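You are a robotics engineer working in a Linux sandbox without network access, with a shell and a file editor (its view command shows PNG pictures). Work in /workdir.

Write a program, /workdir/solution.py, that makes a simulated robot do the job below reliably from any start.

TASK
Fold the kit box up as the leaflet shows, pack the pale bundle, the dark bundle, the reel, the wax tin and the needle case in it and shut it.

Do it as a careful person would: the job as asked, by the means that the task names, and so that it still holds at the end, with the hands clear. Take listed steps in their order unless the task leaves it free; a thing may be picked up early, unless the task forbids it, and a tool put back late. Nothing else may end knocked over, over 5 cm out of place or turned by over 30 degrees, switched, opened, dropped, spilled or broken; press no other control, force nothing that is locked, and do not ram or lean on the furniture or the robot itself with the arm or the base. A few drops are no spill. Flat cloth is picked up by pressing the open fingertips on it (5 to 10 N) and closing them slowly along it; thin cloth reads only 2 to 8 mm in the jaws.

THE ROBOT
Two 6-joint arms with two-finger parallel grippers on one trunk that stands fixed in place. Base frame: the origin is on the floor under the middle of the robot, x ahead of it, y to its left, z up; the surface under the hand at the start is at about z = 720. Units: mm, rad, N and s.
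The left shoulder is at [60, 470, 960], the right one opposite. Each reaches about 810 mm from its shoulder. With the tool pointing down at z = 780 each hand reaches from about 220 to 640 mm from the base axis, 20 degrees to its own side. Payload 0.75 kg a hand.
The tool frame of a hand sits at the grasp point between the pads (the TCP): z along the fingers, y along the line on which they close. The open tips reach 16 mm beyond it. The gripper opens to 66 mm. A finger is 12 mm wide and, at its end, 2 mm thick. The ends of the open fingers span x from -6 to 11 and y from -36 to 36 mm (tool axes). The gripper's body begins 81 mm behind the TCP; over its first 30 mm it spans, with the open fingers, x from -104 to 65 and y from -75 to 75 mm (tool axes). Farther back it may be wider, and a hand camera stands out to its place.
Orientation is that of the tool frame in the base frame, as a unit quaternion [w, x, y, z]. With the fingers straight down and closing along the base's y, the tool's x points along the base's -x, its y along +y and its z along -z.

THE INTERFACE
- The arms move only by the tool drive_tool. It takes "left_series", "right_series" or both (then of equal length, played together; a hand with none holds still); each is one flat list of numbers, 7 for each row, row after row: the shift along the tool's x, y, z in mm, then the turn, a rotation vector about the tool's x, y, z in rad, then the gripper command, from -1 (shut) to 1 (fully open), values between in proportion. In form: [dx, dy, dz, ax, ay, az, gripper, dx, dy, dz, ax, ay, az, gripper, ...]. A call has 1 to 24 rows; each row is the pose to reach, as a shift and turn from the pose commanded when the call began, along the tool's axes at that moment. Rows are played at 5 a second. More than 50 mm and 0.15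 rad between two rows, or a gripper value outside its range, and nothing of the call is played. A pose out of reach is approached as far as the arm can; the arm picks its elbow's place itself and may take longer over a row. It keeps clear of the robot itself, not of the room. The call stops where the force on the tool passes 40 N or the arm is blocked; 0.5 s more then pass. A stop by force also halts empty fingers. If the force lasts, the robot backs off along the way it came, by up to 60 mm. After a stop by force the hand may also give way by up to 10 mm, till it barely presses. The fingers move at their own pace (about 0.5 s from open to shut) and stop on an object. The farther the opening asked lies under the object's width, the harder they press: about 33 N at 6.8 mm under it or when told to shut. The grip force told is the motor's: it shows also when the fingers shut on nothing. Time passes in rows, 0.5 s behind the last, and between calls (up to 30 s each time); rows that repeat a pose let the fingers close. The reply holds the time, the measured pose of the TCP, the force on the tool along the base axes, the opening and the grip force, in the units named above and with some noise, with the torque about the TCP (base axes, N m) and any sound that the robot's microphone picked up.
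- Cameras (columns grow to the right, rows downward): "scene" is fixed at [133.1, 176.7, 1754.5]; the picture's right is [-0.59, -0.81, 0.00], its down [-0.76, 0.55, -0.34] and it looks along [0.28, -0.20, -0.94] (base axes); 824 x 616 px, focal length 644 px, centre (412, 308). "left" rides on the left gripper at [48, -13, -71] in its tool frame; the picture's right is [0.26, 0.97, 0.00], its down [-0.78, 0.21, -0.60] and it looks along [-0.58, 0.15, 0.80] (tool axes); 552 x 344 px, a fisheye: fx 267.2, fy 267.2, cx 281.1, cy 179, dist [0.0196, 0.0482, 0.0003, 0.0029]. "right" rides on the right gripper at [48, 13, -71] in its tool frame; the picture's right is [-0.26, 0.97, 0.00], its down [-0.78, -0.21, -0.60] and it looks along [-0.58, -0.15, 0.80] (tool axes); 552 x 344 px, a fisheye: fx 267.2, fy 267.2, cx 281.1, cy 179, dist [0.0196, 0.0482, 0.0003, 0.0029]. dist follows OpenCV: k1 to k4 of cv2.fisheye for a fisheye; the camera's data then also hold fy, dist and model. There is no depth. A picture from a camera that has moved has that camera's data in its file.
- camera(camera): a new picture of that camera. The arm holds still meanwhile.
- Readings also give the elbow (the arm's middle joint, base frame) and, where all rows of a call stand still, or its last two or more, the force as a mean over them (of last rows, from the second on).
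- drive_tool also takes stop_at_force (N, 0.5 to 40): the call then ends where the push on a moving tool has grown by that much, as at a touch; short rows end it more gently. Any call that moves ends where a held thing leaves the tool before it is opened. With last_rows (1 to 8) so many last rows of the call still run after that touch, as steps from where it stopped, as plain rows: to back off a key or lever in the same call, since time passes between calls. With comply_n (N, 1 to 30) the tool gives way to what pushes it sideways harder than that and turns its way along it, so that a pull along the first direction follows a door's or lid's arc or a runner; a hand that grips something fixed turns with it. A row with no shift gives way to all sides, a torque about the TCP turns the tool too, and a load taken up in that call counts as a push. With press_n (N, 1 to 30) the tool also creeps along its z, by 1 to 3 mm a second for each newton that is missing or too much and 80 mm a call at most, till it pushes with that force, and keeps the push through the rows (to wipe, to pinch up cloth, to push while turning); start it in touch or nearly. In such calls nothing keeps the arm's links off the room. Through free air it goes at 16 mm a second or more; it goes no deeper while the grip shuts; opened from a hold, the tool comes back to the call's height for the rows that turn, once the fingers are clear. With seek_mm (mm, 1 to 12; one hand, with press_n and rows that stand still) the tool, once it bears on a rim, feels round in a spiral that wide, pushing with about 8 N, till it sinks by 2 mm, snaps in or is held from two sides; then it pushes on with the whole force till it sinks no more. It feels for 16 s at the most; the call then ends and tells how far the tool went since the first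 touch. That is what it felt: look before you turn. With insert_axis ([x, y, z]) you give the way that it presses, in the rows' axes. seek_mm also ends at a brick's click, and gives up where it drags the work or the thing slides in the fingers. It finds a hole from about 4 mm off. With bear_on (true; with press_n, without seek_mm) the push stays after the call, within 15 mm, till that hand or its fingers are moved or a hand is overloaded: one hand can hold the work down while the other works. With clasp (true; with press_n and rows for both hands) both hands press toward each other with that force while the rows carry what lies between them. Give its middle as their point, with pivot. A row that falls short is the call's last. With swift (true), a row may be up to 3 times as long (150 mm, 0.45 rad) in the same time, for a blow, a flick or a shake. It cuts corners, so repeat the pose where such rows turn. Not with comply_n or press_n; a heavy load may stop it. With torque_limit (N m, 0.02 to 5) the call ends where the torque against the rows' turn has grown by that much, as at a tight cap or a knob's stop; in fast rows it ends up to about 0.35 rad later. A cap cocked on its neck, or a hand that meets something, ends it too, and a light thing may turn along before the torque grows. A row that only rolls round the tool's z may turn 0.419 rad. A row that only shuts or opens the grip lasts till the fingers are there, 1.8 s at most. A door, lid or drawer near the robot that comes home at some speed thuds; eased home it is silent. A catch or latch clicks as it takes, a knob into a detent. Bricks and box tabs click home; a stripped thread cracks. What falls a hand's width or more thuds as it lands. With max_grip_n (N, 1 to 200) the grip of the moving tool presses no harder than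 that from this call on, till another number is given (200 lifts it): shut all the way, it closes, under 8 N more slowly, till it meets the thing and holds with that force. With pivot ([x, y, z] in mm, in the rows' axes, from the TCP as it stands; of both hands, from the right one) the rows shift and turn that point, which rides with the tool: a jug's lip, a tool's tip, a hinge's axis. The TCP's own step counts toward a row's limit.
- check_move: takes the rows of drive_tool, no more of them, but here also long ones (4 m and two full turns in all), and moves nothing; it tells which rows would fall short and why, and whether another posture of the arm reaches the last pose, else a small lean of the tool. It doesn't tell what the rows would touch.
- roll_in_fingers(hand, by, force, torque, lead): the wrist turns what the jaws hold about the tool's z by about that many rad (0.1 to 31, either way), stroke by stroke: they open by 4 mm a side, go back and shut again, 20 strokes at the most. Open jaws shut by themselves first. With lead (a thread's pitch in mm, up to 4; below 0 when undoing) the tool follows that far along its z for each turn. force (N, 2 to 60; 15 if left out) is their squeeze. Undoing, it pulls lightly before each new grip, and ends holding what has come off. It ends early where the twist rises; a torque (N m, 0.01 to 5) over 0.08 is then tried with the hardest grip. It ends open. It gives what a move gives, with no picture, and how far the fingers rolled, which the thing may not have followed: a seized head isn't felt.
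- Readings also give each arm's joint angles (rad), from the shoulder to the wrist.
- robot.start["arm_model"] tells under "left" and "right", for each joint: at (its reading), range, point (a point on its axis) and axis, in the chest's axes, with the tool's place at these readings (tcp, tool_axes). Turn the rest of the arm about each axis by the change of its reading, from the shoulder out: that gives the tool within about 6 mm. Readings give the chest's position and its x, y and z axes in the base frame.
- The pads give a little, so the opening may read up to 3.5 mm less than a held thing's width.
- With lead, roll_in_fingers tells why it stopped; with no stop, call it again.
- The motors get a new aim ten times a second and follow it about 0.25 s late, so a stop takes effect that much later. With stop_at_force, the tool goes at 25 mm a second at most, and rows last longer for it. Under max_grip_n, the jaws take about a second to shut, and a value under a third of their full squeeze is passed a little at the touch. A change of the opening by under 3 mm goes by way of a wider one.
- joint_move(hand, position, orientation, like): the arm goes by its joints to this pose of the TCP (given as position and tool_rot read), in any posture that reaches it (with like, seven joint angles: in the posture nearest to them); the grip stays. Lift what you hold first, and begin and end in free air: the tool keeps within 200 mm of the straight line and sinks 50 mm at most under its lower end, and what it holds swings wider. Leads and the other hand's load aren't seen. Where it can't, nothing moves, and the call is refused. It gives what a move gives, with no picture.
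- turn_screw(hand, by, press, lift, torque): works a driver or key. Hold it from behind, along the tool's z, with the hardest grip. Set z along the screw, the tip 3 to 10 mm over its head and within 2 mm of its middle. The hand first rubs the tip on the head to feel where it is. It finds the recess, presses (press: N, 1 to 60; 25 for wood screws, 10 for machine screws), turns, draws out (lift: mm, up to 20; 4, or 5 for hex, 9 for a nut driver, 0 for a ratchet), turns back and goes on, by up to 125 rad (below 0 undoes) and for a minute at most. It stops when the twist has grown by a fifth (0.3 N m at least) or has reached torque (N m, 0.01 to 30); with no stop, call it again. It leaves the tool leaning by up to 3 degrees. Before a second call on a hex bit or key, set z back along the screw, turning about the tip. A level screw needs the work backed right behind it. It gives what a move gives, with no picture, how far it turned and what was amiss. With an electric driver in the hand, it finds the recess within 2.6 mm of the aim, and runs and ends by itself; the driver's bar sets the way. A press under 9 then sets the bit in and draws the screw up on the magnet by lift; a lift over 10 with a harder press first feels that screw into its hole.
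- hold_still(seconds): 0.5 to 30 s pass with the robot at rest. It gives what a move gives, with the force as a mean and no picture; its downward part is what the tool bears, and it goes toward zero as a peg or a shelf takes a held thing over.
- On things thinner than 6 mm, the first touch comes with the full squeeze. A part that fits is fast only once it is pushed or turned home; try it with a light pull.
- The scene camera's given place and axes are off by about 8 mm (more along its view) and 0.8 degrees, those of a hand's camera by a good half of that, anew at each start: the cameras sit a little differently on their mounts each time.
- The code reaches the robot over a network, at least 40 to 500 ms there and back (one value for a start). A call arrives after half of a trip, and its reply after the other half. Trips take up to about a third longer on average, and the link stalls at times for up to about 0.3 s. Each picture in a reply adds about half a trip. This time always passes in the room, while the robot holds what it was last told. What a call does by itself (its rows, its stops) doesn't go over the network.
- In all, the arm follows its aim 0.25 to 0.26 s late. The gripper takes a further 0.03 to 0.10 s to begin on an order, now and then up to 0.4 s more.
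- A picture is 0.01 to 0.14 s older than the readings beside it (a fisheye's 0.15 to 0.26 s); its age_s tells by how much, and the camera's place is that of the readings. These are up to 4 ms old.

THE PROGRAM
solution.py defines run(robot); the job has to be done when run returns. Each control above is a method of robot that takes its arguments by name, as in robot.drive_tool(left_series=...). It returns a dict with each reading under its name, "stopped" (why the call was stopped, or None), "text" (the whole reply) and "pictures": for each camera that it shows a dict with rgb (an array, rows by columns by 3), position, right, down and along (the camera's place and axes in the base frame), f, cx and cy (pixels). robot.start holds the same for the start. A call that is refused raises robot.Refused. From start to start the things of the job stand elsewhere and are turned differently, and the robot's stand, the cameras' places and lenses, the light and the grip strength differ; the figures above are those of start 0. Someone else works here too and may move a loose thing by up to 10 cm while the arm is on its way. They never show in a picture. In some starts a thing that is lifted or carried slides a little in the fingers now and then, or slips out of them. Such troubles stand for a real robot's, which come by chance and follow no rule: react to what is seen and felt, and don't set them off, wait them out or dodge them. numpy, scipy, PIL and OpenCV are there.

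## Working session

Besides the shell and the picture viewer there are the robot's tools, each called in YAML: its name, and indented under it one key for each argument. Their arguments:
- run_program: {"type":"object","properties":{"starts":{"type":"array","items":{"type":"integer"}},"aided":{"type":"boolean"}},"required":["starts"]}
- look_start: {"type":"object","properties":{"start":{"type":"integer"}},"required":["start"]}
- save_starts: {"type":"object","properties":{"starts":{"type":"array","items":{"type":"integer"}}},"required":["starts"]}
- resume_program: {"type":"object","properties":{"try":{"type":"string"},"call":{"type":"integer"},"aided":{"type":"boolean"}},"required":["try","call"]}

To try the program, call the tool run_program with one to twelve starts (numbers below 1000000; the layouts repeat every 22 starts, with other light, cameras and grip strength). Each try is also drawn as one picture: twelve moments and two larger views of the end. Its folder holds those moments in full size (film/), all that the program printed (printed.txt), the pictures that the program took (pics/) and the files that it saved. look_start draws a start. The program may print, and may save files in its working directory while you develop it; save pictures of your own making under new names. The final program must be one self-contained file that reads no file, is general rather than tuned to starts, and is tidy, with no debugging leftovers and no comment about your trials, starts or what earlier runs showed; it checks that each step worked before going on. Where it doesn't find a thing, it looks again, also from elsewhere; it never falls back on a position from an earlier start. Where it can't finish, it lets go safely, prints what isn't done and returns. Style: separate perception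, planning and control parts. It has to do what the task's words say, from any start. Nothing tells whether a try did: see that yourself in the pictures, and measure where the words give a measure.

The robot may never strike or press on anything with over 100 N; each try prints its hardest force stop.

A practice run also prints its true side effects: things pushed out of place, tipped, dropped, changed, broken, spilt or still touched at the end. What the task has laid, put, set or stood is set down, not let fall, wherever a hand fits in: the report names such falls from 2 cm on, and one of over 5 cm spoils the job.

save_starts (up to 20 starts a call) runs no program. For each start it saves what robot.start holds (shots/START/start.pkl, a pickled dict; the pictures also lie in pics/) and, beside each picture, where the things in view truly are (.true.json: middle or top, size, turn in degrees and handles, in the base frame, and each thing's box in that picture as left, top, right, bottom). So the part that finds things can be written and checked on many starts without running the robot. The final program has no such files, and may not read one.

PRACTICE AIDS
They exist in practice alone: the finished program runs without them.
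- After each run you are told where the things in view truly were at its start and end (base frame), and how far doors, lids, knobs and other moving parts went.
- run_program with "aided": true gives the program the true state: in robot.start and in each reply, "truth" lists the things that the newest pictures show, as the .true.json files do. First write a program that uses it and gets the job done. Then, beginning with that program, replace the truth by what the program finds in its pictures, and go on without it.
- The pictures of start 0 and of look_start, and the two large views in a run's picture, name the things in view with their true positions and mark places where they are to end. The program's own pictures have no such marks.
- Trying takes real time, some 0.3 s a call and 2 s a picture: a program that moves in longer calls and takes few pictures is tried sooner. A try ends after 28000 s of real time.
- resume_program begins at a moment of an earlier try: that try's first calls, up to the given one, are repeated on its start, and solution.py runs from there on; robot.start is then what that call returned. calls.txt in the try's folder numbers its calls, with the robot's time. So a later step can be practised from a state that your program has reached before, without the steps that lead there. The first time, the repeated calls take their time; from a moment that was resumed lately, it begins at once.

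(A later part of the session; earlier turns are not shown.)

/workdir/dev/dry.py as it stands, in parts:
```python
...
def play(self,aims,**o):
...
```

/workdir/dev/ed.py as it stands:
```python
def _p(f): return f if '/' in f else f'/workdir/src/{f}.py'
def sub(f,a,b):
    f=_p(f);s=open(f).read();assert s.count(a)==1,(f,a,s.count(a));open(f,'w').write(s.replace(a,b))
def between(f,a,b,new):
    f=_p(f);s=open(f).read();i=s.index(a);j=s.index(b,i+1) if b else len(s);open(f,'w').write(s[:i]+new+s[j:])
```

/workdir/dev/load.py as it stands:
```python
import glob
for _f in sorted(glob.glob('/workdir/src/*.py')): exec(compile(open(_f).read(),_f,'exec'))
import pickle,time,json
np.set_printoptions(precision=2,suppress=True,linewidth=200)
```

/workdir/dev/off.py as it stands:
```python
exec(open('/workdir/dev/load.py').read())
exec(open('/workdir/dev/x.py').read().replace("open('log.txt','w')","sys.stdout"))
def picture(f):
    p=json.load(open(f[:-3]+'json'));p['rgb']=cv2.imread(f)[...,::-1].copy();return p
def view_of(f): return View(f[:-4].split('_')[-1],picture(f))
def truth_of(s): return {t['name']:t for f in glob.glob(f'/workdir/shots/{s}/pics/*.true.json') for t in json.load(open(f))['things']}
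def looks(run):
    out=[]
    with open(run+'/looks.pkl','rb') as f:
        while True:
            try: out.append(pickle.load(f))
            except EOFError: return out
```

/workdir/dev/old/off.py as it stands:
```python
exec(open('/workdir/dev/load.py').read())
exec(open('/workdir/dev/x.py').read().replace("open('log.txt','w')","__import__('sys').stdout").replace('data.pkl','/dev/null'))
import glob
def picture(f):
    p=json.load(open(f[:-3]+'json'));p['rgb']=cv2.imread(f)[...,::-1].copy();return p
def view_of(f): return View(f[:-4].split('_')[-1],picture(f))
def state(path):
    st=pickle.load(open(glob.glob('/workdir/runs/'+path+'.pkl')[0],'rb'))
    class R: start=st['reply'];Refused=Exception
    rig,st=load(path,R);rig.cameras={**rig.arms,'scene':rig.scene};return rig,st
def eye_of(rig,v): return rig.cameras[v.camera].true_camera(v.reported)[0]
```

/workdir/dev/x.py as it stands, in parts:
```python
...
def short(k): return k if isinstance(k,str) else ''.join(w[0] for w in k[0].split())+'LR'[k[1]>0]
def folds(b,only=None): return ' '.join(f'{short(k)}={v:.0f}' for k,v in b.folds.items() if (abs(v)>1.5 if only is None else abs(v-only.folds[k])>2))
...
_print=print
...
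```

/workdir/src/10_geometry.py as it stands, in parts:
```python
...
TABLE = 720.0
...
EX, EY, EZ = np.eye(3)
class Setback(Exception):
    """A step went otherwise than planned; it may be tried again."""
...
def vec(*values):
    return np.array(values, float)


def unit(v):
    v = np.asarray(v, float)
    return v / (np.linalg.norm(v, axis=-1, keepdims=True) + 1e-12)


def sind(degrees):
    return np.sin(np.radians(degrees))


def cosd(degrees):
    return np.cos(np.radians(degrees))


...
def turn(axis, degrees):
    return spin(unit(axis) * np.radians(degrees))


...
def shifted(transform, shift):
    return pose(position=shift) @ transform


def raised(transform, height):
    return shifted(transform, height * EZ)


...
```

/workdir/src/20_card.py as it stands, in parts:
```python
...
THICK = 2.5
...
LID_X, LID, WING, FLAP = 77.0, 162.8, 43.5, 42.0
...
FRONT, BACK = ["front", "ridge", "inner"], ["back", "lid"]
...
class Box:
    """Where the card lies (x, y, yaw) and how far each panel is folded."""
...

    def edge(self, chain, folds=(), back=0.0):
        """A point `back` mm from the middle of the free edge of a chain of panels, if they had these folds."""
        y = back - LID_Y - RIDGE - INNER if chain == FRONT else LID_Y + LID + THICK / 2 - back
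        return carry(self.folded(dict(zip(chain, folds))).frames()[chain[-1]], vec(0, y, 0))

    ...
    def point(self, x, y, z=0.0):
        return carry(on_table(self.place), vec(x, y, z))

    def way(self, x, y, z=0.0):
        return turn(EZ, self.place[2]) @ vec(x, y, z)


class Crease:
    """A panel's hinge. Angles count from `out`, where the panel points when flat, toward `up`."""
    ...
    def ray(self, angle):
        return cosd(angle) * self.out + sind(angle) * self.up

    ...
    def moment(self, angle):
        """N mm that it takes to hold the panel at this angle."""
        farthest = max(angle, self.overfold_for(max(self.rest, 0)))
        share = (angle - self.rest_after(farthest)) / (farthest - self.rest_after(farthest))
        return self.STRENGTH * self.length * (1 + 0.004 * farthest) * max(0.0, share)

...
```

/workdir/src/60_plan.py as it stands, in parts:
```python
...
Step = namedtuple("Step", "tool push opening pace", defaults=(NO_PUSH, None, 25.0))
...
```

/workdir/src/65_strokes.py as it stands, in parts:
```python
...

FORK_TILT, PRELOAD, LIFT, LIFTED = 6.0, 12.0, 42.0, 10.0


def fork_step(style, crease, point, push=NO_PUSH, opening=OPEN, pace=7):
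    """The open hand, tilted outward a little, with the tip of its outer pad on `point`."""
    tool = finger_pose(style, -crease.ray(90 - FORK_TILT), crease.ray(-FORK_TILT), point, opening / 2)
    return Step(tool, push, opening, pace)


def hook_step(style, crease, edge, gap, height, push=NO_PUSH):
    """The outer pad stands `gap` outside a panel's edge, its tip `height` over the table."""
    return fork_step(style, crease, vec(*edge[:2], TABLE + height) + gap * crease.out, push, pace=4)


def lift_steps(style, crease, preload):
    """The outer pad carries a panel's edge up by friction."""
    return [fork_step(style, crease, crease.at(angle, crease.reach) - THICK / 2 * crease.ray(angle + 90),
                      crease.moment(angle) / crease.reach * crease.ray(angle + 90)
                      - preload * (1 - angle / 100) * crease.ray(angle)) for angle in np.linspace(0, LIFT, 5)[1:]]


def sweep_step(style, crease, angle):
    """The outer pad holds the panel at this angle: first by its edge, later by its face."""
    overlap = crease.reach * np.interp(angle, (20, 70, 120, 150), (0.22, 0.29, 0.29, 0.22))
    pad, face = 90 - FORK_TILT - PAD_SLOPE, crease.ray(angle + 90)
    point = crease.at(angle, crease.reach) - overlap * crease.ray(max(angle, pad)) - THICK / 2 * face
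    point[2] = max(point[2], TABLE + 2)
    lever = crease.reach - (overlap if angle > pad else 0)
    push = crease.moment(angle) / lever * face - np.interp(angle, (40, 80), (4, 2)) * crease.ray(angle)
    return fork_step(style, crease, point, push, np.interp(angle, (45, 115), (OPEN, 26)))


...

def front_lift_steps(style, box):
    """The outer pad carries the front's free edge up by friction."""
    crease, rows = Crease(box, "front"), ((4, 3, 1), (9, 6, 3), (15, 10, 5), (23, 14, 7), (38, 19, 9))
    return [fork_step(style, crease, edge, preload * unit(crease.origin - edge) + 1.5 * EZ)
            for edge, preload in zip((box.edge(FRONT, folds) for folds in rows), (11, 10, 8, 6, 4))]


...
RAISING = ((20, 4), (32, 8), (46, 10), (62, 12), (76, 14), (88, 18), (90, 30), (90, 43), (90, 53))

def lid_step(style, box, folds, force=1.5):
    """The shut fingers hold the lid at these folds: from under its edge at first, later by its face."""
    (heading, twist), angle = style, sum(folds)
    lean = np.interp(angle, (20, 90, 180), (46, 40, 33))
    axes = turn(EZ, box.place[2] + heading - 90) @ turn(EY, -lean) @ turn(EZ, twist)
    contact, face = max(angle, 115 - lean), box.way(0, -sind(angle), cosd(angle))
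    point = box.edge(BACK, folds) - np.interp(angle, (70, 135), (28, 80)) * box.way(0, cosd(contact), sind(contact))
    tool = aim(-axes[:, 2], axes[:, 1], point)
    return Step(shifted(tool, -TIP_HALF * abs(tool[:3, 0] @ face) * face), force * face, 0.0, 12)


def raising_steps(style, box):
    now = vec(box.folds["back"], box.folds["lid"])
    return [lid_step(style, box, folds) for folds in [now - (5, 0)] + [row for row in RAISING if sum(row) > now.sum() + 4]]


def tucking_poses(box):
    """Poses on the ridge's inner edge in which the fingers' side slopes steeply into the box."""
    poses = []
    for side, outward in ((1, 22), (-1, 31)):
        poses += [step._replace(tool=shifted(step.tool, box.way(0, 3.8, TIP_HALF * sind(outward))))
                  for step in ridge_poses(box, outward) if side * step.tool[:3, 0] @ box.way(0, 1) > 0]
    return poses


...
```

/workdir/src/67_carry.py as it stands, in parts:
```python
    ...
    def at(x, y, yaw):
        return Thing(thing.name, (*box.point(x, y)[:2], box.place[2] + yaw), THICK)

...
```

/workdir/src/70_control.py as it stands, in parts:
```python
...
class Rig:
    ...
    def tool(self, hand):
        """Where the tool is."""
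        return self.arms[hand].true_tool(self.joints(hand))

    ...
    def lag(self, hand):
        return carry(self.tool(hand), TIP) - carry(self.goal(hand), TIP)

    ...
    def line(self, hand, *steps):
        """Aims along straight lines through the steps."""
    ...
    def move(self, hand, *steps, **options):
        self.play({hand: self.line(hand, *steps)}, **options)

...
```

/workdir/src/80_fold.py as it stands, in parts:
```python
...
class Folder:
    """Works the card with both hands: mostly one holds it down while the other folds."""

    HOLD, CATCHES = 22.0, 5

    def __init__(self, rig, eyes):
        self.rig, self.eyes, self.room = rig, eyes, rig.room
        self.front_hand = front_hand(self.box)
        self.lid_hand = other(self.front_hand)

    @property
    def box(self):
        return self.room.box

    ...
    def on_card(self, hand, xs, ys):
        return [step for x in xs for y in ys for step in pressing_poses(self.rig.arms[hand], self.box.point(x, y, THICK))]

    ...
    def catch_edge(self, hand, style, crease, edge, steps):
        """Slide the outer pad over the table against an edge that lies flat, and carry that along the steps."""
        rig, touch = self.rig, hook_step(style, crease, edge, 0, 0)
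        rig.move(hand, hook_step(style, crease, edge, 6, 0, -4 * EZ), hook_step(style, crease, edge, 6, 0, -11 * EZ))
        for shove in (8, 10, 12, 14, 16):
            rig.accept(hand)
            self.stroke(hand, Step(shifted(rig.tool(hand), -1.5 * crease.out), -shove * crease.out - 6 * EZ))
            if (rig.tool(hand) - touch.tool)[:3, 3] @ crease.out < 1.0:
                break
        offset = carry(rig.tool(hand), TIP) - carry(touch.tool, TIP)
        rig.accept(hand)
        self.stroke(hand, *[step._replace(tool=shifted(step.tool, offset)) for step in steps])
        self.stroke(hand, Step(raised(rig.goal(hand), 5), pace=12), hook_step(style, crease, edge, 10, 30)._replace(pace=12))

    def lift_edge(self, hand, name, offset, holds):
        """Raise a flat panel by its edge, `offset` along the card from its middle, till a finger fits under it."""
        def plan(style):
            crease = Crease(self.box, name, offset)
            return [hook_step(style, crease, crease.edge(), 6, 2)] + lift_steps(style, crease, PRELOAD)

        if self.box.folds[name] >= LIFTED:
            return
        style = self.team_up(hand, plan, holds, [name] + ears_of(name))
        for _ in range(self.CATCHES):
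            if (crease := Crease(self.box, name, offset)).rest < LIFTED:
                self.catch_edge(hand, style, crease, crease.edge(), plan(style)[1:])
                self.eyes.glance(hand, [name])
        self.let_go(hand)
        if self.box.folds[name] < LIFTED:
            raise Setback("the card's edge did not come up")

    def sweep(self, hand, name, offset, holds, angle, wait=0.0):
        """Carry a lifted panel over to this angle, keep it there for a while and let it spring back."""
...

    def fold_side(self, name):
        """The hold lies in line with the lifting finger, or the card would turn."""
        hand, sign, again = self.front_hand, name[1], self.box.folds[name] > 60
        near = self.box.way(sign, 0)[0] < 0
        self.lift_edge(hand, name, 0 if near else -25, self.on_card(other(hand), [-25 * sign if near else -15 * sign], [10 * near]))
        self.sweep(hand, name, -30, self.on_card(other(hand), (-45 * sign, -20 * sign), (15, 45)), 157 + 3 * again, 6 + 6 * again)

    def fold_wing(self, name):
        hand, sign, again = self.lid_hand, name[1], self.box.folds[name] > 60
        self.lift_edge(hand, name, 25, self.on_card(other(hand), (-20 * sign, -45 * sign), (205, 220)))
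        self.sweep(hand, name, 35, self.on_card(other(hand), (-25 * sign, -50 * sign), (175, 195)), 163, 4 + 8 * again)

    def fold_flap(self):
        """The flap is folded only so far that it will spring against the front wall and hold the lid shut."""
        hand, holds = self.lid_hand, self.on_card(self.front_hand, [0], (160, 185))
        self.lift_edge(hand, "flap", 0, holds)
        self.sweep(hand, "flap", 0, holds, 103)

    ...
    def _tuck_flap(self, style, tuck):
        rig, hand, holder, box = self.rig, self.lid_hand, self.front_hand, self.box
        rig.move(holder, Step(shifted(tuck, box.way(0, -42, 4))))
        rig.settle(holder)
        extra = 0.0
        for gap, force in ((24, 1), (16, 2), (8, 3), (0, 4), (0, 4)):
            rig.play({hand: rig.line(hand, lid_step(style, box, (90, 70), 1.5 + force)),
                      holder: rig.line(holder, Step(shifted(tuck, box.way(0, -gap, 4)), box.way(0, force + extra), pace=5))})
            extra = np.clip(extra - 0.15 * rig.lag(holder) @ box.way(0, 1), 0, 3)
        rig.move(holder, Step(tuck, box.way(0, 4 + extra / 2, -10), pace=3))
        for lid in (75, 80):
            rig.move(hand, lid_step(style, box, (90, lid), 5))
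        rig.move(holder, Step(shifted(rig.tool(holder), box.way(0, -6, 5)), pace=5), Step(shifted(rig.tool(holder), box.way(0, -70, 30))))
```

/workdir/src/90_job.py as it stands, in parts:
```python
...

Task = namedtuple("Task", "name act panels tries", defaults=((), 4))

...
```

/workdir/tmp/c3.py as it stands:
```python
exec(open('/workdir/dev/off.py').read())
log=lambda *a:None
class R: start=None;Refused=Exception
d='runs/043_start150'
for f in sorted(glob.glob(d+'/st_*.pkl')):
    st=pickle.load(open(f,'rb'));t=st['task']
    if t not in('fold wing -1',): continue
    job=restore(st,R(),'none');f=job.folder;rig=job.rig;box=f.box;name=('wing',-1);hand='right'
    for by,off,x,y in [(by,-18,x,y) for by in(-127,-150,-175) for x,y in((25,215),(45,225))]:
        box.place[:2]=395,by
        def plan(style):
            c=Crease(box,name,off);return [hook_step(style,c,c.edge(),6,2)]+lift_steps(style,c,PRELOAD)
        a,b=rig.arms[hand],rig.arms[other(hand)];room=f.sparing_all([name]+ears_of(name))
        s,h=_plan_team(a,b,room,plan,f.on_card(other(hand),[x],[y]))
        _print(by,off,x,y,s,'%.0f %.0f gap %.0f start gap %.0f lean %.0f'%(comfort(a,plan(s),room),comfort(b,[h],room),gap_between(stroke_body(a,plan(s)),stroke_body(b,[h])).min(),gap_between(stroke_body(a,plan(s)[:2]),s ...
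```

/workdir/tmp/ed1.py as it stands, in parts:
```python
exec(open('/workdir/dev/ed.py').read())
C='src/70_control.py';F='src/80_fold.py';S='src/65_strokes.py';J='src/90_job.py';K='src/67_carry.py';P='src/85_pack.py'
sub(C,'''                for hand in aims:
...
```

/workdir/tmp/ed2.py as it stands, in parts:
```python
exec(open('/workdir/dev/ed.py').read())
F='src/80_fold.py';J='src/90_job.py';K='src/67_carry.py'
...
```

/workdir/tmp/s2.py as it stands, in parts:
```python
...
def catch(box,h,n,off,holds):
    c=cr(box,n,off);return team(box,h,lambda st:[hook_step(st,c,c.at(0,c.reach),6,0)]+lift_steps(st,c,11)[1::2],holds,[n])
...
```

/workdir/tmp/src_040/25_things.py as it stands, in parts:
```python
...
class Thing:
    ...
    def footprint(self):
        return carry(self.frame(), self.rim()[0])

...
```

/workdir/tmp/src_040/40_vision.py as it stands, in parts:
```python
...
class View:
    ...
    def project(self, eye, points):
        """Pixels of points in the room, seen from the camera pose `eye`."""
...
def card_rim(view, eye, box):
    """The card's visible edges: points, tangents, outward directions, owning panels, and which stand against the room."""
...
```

```bash
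cd /workdir; python3 - <<'E'
exec(open('dev/ed.py').read())
sub('80_fold','    HOLD, CATCHES = 22.0, 5\n','    HOLD = 22.0\n')
sub('80_fold','''-shove * crease.out - 6 * EZ))''','''-shove * crease.out - (6 if shove < 12 else 2) * EZ))''')
sub('80_fold','''        def plan(style):
            crease = Crease(self.box, name, offset)
            return [hook_step(style, crease, crease.edge(), 6, 2)] + lift_steps(style, crease, PRELOAD)
''','''        def plan(style, catch=CATCHES[0]):
            crease = Crease(self.box, name, offset)
            return [hook_step(style, crease, crease.edge(), 6, 2)] + lift_steps(style, crease, catch)
''')
sub('80_fold','''        for _ in range(self.CATCHES):
            if (crease := Crease(self.box, name, offset)).rest < LIFTED:
                self.catch_edge(hand, style, crease, crease.edge(), plan(style)[1:])
''','''        for catch in CATCHES:
            if (crease := Crease(self.box, name, offset)).rest < LIFTED:
                self.catch_edge(hand, style, crease, crease.edge(), plan(style, catch)[1:])
''')
sub('80_fold','''        for _ in range(self.CATCHES):
            if self.box.edge(FRONT)[2] < TABLE + 10:
                self.catch_edge(hand, style, Crease(self.box, "front"), self.box.edge(FRONT), front_lift_steps(style, self.box))
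''','''        for catch in CATCHES:
            if self.box.edge(FRONT)[2] < TABLE + 10:
                steps = front_lift_steps(style, self.box, catch)
                self.catch_edge(hand, style, Crease(self.box, "front"), self.box.edge(FRONT), steps)
''')
between('80_fold','    def fold_side(self, name):','    def fold_flap(self):','''    def fold_side(self, name):
        """The hold lies about in line with the lifting finger, or the card would turn."""
        hand, sign, again = self.front_hand, name[1], self.box.folds[name] > 60
        offset, x, y = (0, -45, 25) if self.box.faces_robot(sign) else (-25, -15, 0)
        self.lift_edge(hand, name, offset, self.on_card(self.lid_hand, [x * sign], [y]))
        self.sweep(hand, name, -30, self.on_card(self.lid_hand, (-45 * sign, -20 * sign), (15, 45)), 157 + 3 * again, 6 + 6 * again)

    def fold_wing(self, name):
        sign, again = name[1], self.box.folds[name] > 60
        if self.box.faces_robot(sign):
            self.lift_edge(self.front_hand, name, -18, self.on_card(self.lid_hand, [-45 * sign], (215, 225)))
        else:
            self.lift_edge(self.lid_hand, name, 25, self.on_card(self.front_hand, (-20 * sign, -45 * sign), (205, 220)))
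        holds = self.on_card(self.front_hand, (-25 * sign, -50 * sign), (175, 195))
        self.sweep(self.lid_hand, name, 35, holds, 163, 3 + 9 * again)

''')
sub('20_card','''    def edge(self, chain''','''    def faces_robot(self, sign):
        """Whether this side of the card is the one nearer the robot."""
        return self.way(sign, 0)[0] < 0

    def edge(self, chain''')
sub('65_strokes','FORK_TILT, PRELOAD, LIFT, LIFTED = 6.0, 12.0, 42.0, 10.0\n','''FORK_TILT, LIFT, LIFTED = 6.0, 42.0, 10.0
Catch = namedtuple("Catch", "preload sideways")
CATCHES = [Catch(12, 0), Catch(15, 0), Catch(15, 2), Catch(15, -2), Catch(13, 3.5), Catch(13, -3.5)]
''')
between('65_strokes','def lift_steps(','def sweep_step(','''def lift_steps(style, crease, catch):
    """The outer pad carries a panel's edge up by friction; a push along the edge offsets the arm's own."""
    return [fork_step(style, crease, crease.at(angle, crease.reach) - THICK / 2 * crease.ray(angle + 90),
                      crease.moment(angle) / crease.reach * crease.ray(angle + 90) + catch.sideways * crease.along
                      - catch.preload * (1 - angle / 100) * crease.ray(angle)) for angle in np.linspace(0, LIFT, 5)[1:]]


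''')
sub('65_strokes','def front_lift_steps(style, box):','def front_lift_steps(style, box, catch):')
sub('65_strokes','preload * unit(crease.origin - edge) + 1.5 * EZ)','preload * unit(crease.origin - edge) + 1.5 * EZ + catch.sideways * crease.along)')
sub('90_job','defaults=((), 4))','defaults=((), 6))')
# shutting
sub('65_strokes','''def lid_step(style, box, folds, force=1.5):
    """The shut fingers hold the lid at these folds: from under its edge at first, later by its face."""''','''def lid_step(style, box, folds, force=1.5, reach=None):
    """The shut fingers hold the lid at these folds, `reach` from its edge: from underneath at first, later by its face."""''')
sub('65_strokes','''    point = box.edge(BACK, folds) - np.interp(angle, (70, 135), (28, 80)) * box.way(0, cosd(contact), sind(contact))
''','''    point = box.edge(BACK, folds) - (reach or np.interp(angle, (70, 135), (28, 80))) * box.way(0, cosd(contact), sind(contact))
''')
between('65_strokes','def raising_steps(','def tucking_poses(','''def raising_steps(style, box):
    """The back wall has to stand before the lid tips, or the wings meet the back ears; a tipped lid is pushed at its hinge."""
    back, lid = box.folds["back"], box.folds["lid"]
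    if lid > 25 and back > 35:
        return ([lid_step(style, box, (angle, lid), 3.5, LID - 8) for angle in np.linspace(back - 8, 90, 5)]
                + [lid_step(style, box, (90, max(lid + 4, 53)), 3, reach) for reach in (130, 105, 80)])
    return [lid_step(style, box, folds) for folds in [(back - 5, lid)] + [row for row in RAISING if sum(row) > back + lid + 4]]


''')
between('80_fold','        extra = 0.0\n',None,'''        extra = np.zeros(2)
        for gap, force in ((24, 1), (16, 2), (8, 3), (0, 4), (0, 4)):
            push = box.way(0, force + extra[0], extra[1])
            rig.play({hand: rig.line(hand, lid_step(style, box, (90, 70), 1.5 + force)),
                      holder: rig.line(holder, Step(shifted(tuck, box.way(0, -gap, 7.5)), push, pace=5))})
            extra = np.clip(extra - vec(0.15 * rig.lag(holder) @ box.way(0, 1), 0.2 * rig.lag(holder)[2]), 0, 3)
        rig.move(holder, Step(tuck, box.way(0, 4 + extra[0] / 2, -10), pace=3))
        if tucked := rig.lag(holder) @ box.way(0, 1) > -3:
            for lid in (75, 80):
                rig.move(hand, lid_step(style, box, (90, lid), 5))
            tucked = rig.lag(hand)[2] < 4.5
        rig.move(holder, Step(shifted(rig.tool(holder), box.way(0, -6, 5)), pace=5), Step(shifted(rig.tool(holder), box.way(0, -70, 30))))
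        if not tucked:
            self._let_lid_up(style)
            raise Setback("the flap does not go in behind the front wall")

    def _let_lid_up(self, style):
        """Go back with the lid and the back wall as they spring up."""
        self.rig.move(self.lid_hand, *[lid_step(style, self.box, folds, 0) for folds in ((88, 58), (75, 48), (58, 42), (45, 35))])
''')
E
sed -i 's/lift_steps(style,c,PRELOAD)/lift_steps(style,c,CATCHES[0])/' tmp/c3.py; cat dev/dry.py | head -40; cat src/45_find.py
```

```text
# dry run: python3 dev/dry.py LAYOUT... ; follows the aims exactly and reports margins
exec(open('/workdir/dev/off.py').read())
V='-v' in sys.argv;W={};rows=[0,0]
def play(self,aims,**o):
    n=max(map(len,aims.values()));rows[0]+=n;rows[1]+=1;c=callers()
    for k in range(n):
        for h,s in aims.items(): d=self.drives[h];d.command=d.advance(s[min(k,len(s)-1)])
        if k%2 and k<n-1: continue
        for h in aims:
            b=self.body(h);a=self.arms[h];q=self.drives[h].aim.joints;m=np.minimum(q-a.LOW,a.HIGH-q)
            for key,v in (('m'+h[0],(round(float(m.min()),2),int(m.argmin()))),('hands',round(gap_between(b,self.body(other(h))).min())),('room'+h[0],round(self.room.clearance(b[36:]).min()))):
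                W[key]=min(W.get(key,v),v)
            if '-w' in sys.argv and (g:=self.room.clearance(b[36:])).min()<5: _print('   low',h,c[:3],36+g.argmin(),g.min().round(),self.room.box.local(b[36+g.argmin(),:3]))
            if 'travel' in c and self.room.box: v=round(self.room.sparing(PANELS).finger_clearance(b[:36]).min());W['trav']=min(W.get('trav',v),v)
Rig.play=play;Rig.joints=lambda s,h:s.drives[h].aim.joints;Rig.anchor=lambda s,h:None
Packer._check_grip=lambda *a:None
def shoot(s,c): return (c,None)
Eyes.shoot=shoot;save=lambda j:None
def calibrate(s):
    s.room.box=truthbox(T);s.room.leaflet=find_leaflet(leaflet_foot(scene,scene.reported))
    if '-c' in sys.argv:
      for h,arm in s.rig.arms.items():
        s.shoot_from(h,survey_posture(arm,s.room,h==front_hand(s.room.box)))
        for q in calibration_postures(arm,s.room.box,s.rig.joints(h)): s.rig.travel(h,q)
        s.rig.retire(h)
Eyes.calibrate=calibrate
def see_card(s,shots,p):
    if len(shots)==1: s.room.box.folds[p[0]]=16
    elif p[0][0]=='side': s.room.box.folds.update(dict.fromkeys(p[1:],-25))
    elif p[0]=='front' and s.room.box.latched(): s.rig.clicks+=1
Eyes.see_card=see_card
Eyes.see_things=lambda s,sh:s.room.things.update({n:truththing(T,n) for n in KINDS if n not in s.room.things})
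Eyes.see_thing=lambda *a:True
_bare=Eyes.is_bare
def is_bare(s,P):
    s.overviews=[(scene,scene.reported)];l,t,sh=colours_at(scene,scene.reported,P)
    return _bare(s,P)|(l<.8*mat_colour(scene,scene.reported)[0])&(abs(P[...,1]+390)>10)&(P[...,1]>-390)
Eyes.is_bare=is_bare
def attempt(s,name,act,*a):
    t0=time.time();r=_attempt(s,name,act,*a)
# ======================================================================================
# Perception: finding the card and the leaflet
# ======================================================================================

CARD_TINT, DARK = 0.12, 150.0


def table_grid(xs, ys, step, height=0.0):
    x, y = np.meshgrid(np.arange(*xs, step), np.arange(*ys, step), indexing="ij")
    return np.stack([x, y, np.full(x.shape, TABLE + height)], -1)


def colours_at(view, eye, points):
    """Light and tint at points of the room, and which of them the picture shows; the arms are too dark to count."""
    pixels = view.project(eye, points)
    light, tint = view.sample(view.light, pixels), view.sample(view.tint, pixels)
    return light, tint, view.shows(pixels, 1) & ((points - eye[:3, 3]) @ eye[:3, 2] > 0) & (light > DARK)


def mat_colour(view, eye):
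    """Light and tint of the bare table."""
    light, tint, shown = colours_at(view, eye, table_grid((250, 750), (-550, 550), 10))
    bare = shown & (tint < np.percentile(tint[shown], 15) + 0.035) if shown.any() else ~shown
    return np.median(light[bare]), np.median(tint[bare])


def find_card(view, eye, yaws=range(-180, 180, 3)):
    """Place of the flat card, and the share of it that the picture bears out."""
    step, middle = 5.0, vec(0, 73, 0)
    grid, patch = table_grid((50, 850), (-700, 700), step), table_grid((-310, 311), (-310, 311), step, THICK / 2)
    _, tint, shown = colours_at(view, eye, grid)
    evidence = (shown * np.where(tint > CARD_TINT, 1, -1)).astype(np.float32)
    distance = Box((*-middle[:2], 0)).distance(patch.reshape(-1, 3)).reshape(patch.shape[:2])
    template = ((distance <= 0) - 1.5 * ((distance > 3) & (distance < 25))).astype(np.float32)
    best = (-np.inf, None)
    for yaw in yaws:
        rotation = cv2.getRotationMatrix2D((len(patch) // 2,) * 2, yaw, 1)
        scores = cv2.filter2D(evidence, -1, cv2.warpAffine(template, rotation, template.shape), borderType=cv2.BORDER_CONSTANT)
        if scores.max() > best[0]:
            spot = grid[np.unravel_index(scores.argmax(), scores.shape)] - turn(EZ, yaw) @ middle
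            best = scores.max(), vec(*spot[:2], yaw)
    return best[1], best[0] / abs(template).sum()


def leaflet_foot(view, eye):
    """Points where, going away from the robot, the bare table gives way to paper."""
    grid, (mat_light, mat_tint) = table_grid((500, 860), (-520, 480), 4), mat_colour(view, eye)
    light, tint, shown = colours_at(view, eye, grid)
    paper = shown & (tint > mat_tint + 0.045) & (tint < CARD_TINT + 0.02) & (light > 1.1 * mat_light)
    bare = shown & (tint < mat_tint + 0.045)
    rows = np.arange(3, len(grid) - 14)
    edge = np.array([bare[row - 3] & paper[row] & ~paper[row - 1] & (paper[row:row + 14].mean(0) > 0.4) for row in rows])
    columns = np.flatnonzero(edge.any(0))
    return grid[rows[edge.argmax(0)[columns]], columns, :2]


def find_leaflet(foot):
    """The leaflet that stands on most of these points, or None."""
    best, width = foot[:0], 425.0
    for a, b in itertools.combinations(foot[::1 + len(foot) // 40], 2):
        along = unit(b - a) * np.sign(b[1] - a[1])
        near = foot[abs((foot - a) @ (along[::-1] * (1, -1))) < 7]
        if along[1] > 0.86 and len(near) > len(best):
            spans = abs(near @ along - (near @ along)[:, None] - width / 2) <= width / 2
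            best = max(best, near[spans[spans.sum(1).argmax()]], key=len)
    if len(best) < 25:
        return None
    line = np.polyfit(best[:, 1], best[:, 0], 1)
    right, left = (vec(np.polyval(line, y), y) for y in np.percentile(best[:, 1], (2, 98)))
    unseen = max(10, width - np.linalg.norm(left - right)) * unit(left - right)
    return Leaflet(right - unseen, left + unseen)
```

```bash
cd /workdir; sed -i 's/calibration_postures(arm,s.room.box,s.rig.joints(h))/calibration_postures(arm,s.room,s.rig.joints(h),s.random)/' dev/dry.py; (timeout 550 python3 dev/dry.py 17 18 > tmp/dry.txt 2>&1 &) ; head -12 runs/043_start150/calls.txt | cut -c1-120; ls runs/043_start150/pics | head -12 | tr '\n' ' '; ls runs/043_start150/pics/*.png | wc -l; grep -c camera runs/043_start150/calls.txt; python3 - <<'E'
exec(open('/workdir/dev/off.py').read())
for r in looks('runs/043_start150'): _print(r['kind'],r['task'][:22],r['what'] if r['kind']!='card' else [short(k) for k in r['what']],[(n,c[0]) for n,c,e in r['shots']][:3],end=' ; ')
E
cat dev/tile.py
```

```text
1 0.8 s joint_move
2 3.6 s drive_tool
3 4.3 s joint_move
4 5.9 s drive_tool
5 6.0 s camera
6 11.6 s drive_tool
7 12.5 s drive_tool
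8 12.6 s camera
9 14.6 s drive_tool
10 15.6 s drive_tool
11 15.6 s camera
12 17.8 s drive_tool
000_left.json 000_left.png 000_right.json 000_right.png 000_scene.json 000_scene.png 006_scene.json 006_scene.png 010_left.json 010_left.png 013_left.json 013_left.png 189
186
things find the pale bundle None [(101, 'l'), (104, 'l'), (107, 'l')] ; thing put the dark bundle as dark bundle [(122, 'l')] ; thing put the dark bundle as dark bundle [(139, 'l')] ; card bring the card within  ['floor'] [(163, 'l'), (167, 'r'), (169, 's')] ; card fold side +1 ['sR'] [(188, 'r')] ; card fold side +1 ['sR', 'feR', 'beR'] [(220, 'l'), (224, 'r'), (226, 's')] ; card bring the card within  ['floor'] [(245, 'l'), (249, 'r'), (251, 's')] ; card fold side -1 ['sL'] [(267, 'r')] ; card fold side -1 ['sL', 'feL', 'beL'] [(296, 'l'), (300, 'r'), (302, 's')] ; card fold front ear -1 ['feL'] [(328, 'l'), (332, 'r'), (334, 's')] ; card fold front ear +1 ['feR'] [(359, 'l'), (363, 'r'), (365, 's')] ; card fold back ear -1 ['beL'] [(393, 'l'), (397, 'r'), (399, 's')] ; card fold back ear +1 ['beR'] [(425, 'l'), (429, 'r'), (431, 's')] ; card raise the front wall ['front', 'ridge', 'inner'] [(453, 'r')] ; card raise the front wall ['front', 'ridge', 'inner'] [(466, 'l'), (470, 'r'), (472, 's')] ; card roll the front wall ov ['front', 'ridge', 'inner'] [(519, 'l'), (523, 'r'), (525, 's')] ; card seat the tabs ['front', 'ridge', 'inner'] [(540, 'l'), (544, 'r'), (546, 's')] ; card bring the card within  ['floor'] [(571, 'l'), (575, 'r'), (577, 's')] ; card fold wing -1 ['wL'] [(597, 'l')] ; card fold wing -1 ['wL'] [(627, 'l'), (631, 'r'), (633, 's')] ; card fold wing +1 ['wR'] [(653, 'l')] ; card fold wing +1 ['wR'] [(688, 'l'), (692, 'r'), (694, 's')] ; card fold the flap ['flap'] [(713, 'l')] ; card fold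 the flap ['flap'] [(720, 'l')] ; card fold the flap ['flap'] [(755, 'l'), (759, 'r'), (761, 's')] ; card bring the card within  ['floor'] [(790, 'l'), (794, 'r'), (796, 's')] ; card raise the back wall ['back', 'lid'] [(830, 'l'), (834, 'r'), (836, 's')] ; thing pack the pale bundle pale bundle [(839, 'l')] ; thing pack the pale bundle pale bundle [(858, 'l')] ; thing pack the dark bundle dark bundle [(862, 'l')] ; thing pack the dark bundle dark bundle [(881, 'l')] ; thing pack the reel reel [(885, 'r')] ; thing pack the reel reel [(896, 'r')] ; thing pack the wax tin wax tin [(900, 'r')] ; thing pack the wax tin wax tin [(918, 'r')] ; thing pack the needle case needle case [(922, 'r')] ; thing pack the needle case needle case [(939, 'r')] ; card shut the lid ['back', 'lid', 'flap'] [(1040, 'l'), (1045, 'r'), (1047, 's')] ; import sys,cv2,numpy as np,glob,json,os
# tile.py run cols names...   (scene pictures are cropped round --c x,y)
a=sys.argv[1:];c=(400,0);half=260;S=1.0
while a[0].startswith('--'):
    k,v=a[0],a[1];a=a[2:]
    if k=='--c': c=tuple(map(float,v.split(',')))
    if k=='--h': half=float(v)
    if k=='--s': S=float(v)
run=glob.glob(f'/workdir/runs/{int(a[0]):03d}_*')[0];cols=int(a[1]);ims=[]
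fs=[]
for n in a[2:]:
    if n in('scene','left','right'): fs+=sorted(glob.glob(f'{run}/pics/*_{n}.png'))[1:]
    elif n=='all': fs+=sorted(glob.glob(f'{run}/pics/*.png'))[3:]
    elif '-' in n:
        lo,hi=map(int,n.split('-'));fs+=[f for f in sorted(glob.glob(f'{run}/pics/*.png')) if lo<=int(os.path.basename(f)[:3])<=hi]
    elif n.isdigit(): fs+=sorted(glob.glob(f'{run}/pics/{int(n):03d}_*.png'))
    else: fs+=sorted(glob.glob(f'{run}/{n}'))
for f in fs:
    im=cv2.imread(f)
    if f.endswith('scene.png'):
        p=json.load(open(f[:-3]+'json'))
        u,v=np.meshgrid(np.linspace(half,-half,int(552*S)),np.linspace(half,-half,int(344*S))*344/552)
        d=np.stack([c[0]+v,c[1]+u,0*u+740],-1)-p['position']
        m=np.stack([p['cx']+p['f']*(d@p['right'])/(d@p['along']),p['cy']+p['f']*(d@p['down'])/(d@p['along'])],-1).astype(np.float32)
        im=cv2.convertScaleAbs(cv2.remap(im,m[...,0],m[...,1],cv2.INTER_CUBIC),alpha=1.5)
    else: im=cv2.resize(im,(int(552*S),int(344*S)),interpolation=cv2.INTER_AREA if S<1 else cv2.INTER_CUBIC)
    cv2.putText(im,os.path.basename(f)[:-4],(4,14),0,.5,(0,255,255));ims.append(im)
while len(ims)%cols: ims.append(0*ims[0])
cv2.imwrite('/workdir/tmp/a.png',np.vstack([np.hstack(ims[i:i+cols]) for i in range(0,len(ims),cols)]))
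```

```bash
cd /workdir; cat >> dev/off.py <<'E'
def records(pattern='04[03]',kind=None):
    out=[]
    for run in sorted(glob.glob(f'/workdir/runs/{pattern}_*')):
        if not os.path.exists(run+'/looks.pkl'): continue
        calls=[int(l.split()[0]) for l in open(run+'/calls.txt') if 'camera' in l]
        pics=sorted(glob.glob(run+'/pics/*.png'),key=lambda f:int(os.path.basename(f).split('_')[0]))[3:]
        m=dict(zip(calls,pics));last=None
        for k,r in enumerate(looks(run)):
            r['id']=f"{run[-12:-9] if run[-9]=='_' else run.split('/')[-1][:3]}.{run.split('start')[-1]}.{k}";r['files']=[m.get(n,'') for n,c,e in r['shots']];r['run']=run
            if all(f.endswith(c+'.png') for f,(n,c,e) in zip(r['files'],r['shots'])) and kind in(None,r['kind']): out.append(r)
    return out
def shots_of(r): return [(view_of(f),e) for f,(n,c,e) in zip(r['files'],r['shots'])]
def draw(view,eye,box=None,things=(),gain=1.3,col=(0,255,0),im=None,S=1):
    if im is None: im=cv2.resize(cv2.convertScaleAbs(view.rgb[...,::-1],alpha=gain),None,fx=S,fy=S,interpolation=cv2.INTER_CUBIC)
    P=[card_rim(view,eye,box)[0]] if box else []
    for t in things: P+=[raised(np.eye(4),t.kind.height)[:3,3]+t.footprint()]
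    for p in P:
        for u in (view.project(eye,p)+.5)*S-.5: cv2.circle(im,tuple(np.round(u).astype(int)),0 if S<2 else 1,col,-1)
    return im
def crop(view,eye,im,centre,size=(552,344),S=1):
    if view.camera!='scene': return im
    u=view.project(eye,centre)*S;k=1.6
    return cv2.warpAffine(im,np.array([[k,0,size[0]*S/2-k*u[0]],[0,k,size[1]*S/2-k*u[1]]]),(size[0]*S,size[1]*S),flags=cv2.INTER_CUBIC)
def sheet(ims,cols,f='/workdir/tmp/a.png'):
    ims=list(ims)
    while len(ims)%cols: ims.append(0*ims[0])
    cv2.imwrite(f,np.vstack([np.hstack(ims[i:i+cols]) for i in range(0,len(ims),cols)]))
E
cat > tmp/v1.py <<'E'
exec(open('/workdir/dev/off.py').read())
R=records();_print(len(R),Counter((r['id'][:3],r['kind'],len(r['shots'])) for r in R))
R={r['id']:r for r in R};ims=[]
for i in sys.argv[1:]:
    r=R[i];b=Box(*r['true'])
    for v,e in shots_of(r): ims.append(crop(v,e,draw(v,e,b),b.point(0,40,20)))
    _print(i,r['task'],folds(b))
sheet(ims,3)
E
python3 tmp/v1.py 043.150.8 043.150.12 043.150.14 043.150.26
```

```text
936 Counter({('043', 'card', 3): 224, ('040', 'card', 3): 182, ('043', 'card', 1): 147, ('040', 'card', 1): 143, ('043', 'thing', 1): 137, ('040', 'thing', 1): 70, ('040', 'things', 7): 17, ('043', 'things', 7): 16})
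043.150.8 fold side -1 sL=88 feL=-19 beL=-19 sR=86 feR=-12 beR=-12
043.150.12 fold back ear +1 sL=87 feL=90 beL=92 sR=87 feR=86 beR=98
043.150.14 raise the front wall front=44 ridge=8 sL=87 feL=90 beL=92 sR=86 feR=86 beR=98
043.150.26 raise the back wall front=89 ridge=91 inner=88 back=18 flap=50 sL=90 feL=90 beL=92 wL=94 sR=90 feR=90 beR=98 wR=100
```

View /workdir/tmp/a.png

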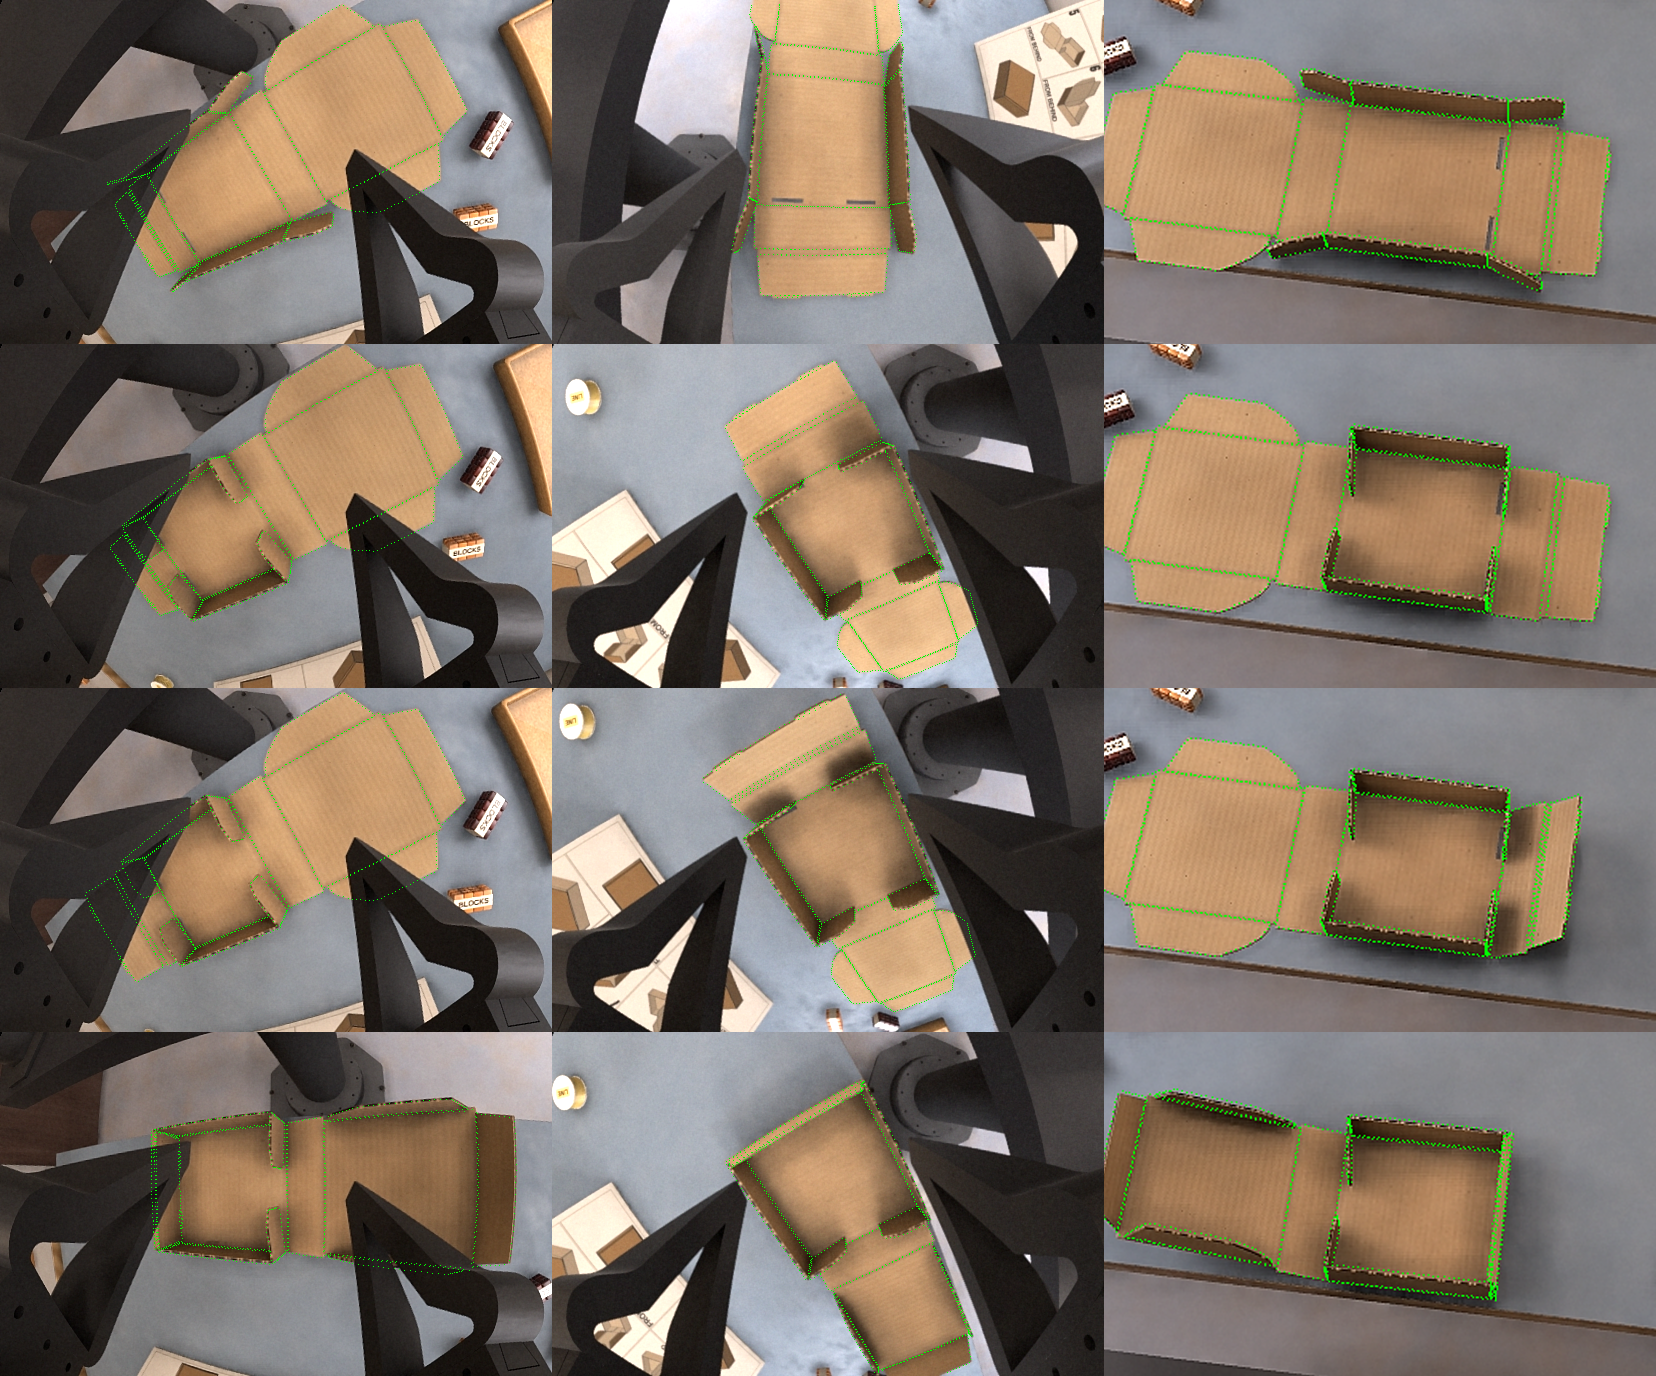

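```bash
cd /workdir; python3 tmp/v1.py 043.150.4 043.150.7 043.150.13 043.150.18 043.150.20 043.150.23 043.150.37 $(python3 - <<'E'
exec(open('/workdir/dev/off.py').read())
_print([r['id'] for r in records('043','card') if '.141.' in r['id'] and r['task']=='shut the lid'][0])
E
); cat tmp/dry.txt | cut -c1-150 | tail -50 | awk 'NR%1==0' | grep -v "^ " | cut -c1-130 | head -8
```

```text
936 Counter({('043', 'card', 3): 224, ('040', 'card', 3): 182, ('043', 'card', 1): 147, ('040', 'card', 1): 143, ('043', 'thing', 1): 137, ('040', 'thing', 1): 70, ('040', 'things', 7): 17, ('043', 'things', 7): 16})
043.150.4 fold side +1 sR=11
043.150.7 fold side -1 sL=13 sR=86 feR=-12 beR=-12
043.150.13 raise the front wall front=13 ridge=6 sL=87 feL=90 beL=92 sR=87 feR=86 beR=98
043.150.18 fold wing -1 front=89 ridge=91 inner=88 sL=90 feL=90 beL=92 wL=12 sR=90 feR=90 beR=98
043.150.20 fold wing +1 front=89 ridge=91 inner=88 sL=90 feL=90 beL=92 wL=94 sR=90 feR=90 beR=98 wR=16
043.150.23 fold the flap front=89 ridge=91 inner=88 flap=28 sL=90 feL=90 beL=92 wL=94 sR=90 feR=90 beR=98 wR=100
043.150.37 shut the lid front=89 ridge=91 inner=89 back=88 lid=95 flap=85 sL=90 feL=90 beL=90 wL=94 sR=90 feR=90 beR=90 wR=99
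043.141.41 shut the lid front=89 ridge=90 inner=90 back=52 lid=53 flap=26 sL=89 feL=90 beL=93 wL=96 sR=89 feR=90 beR=92 wR=99
--- layout 17
```

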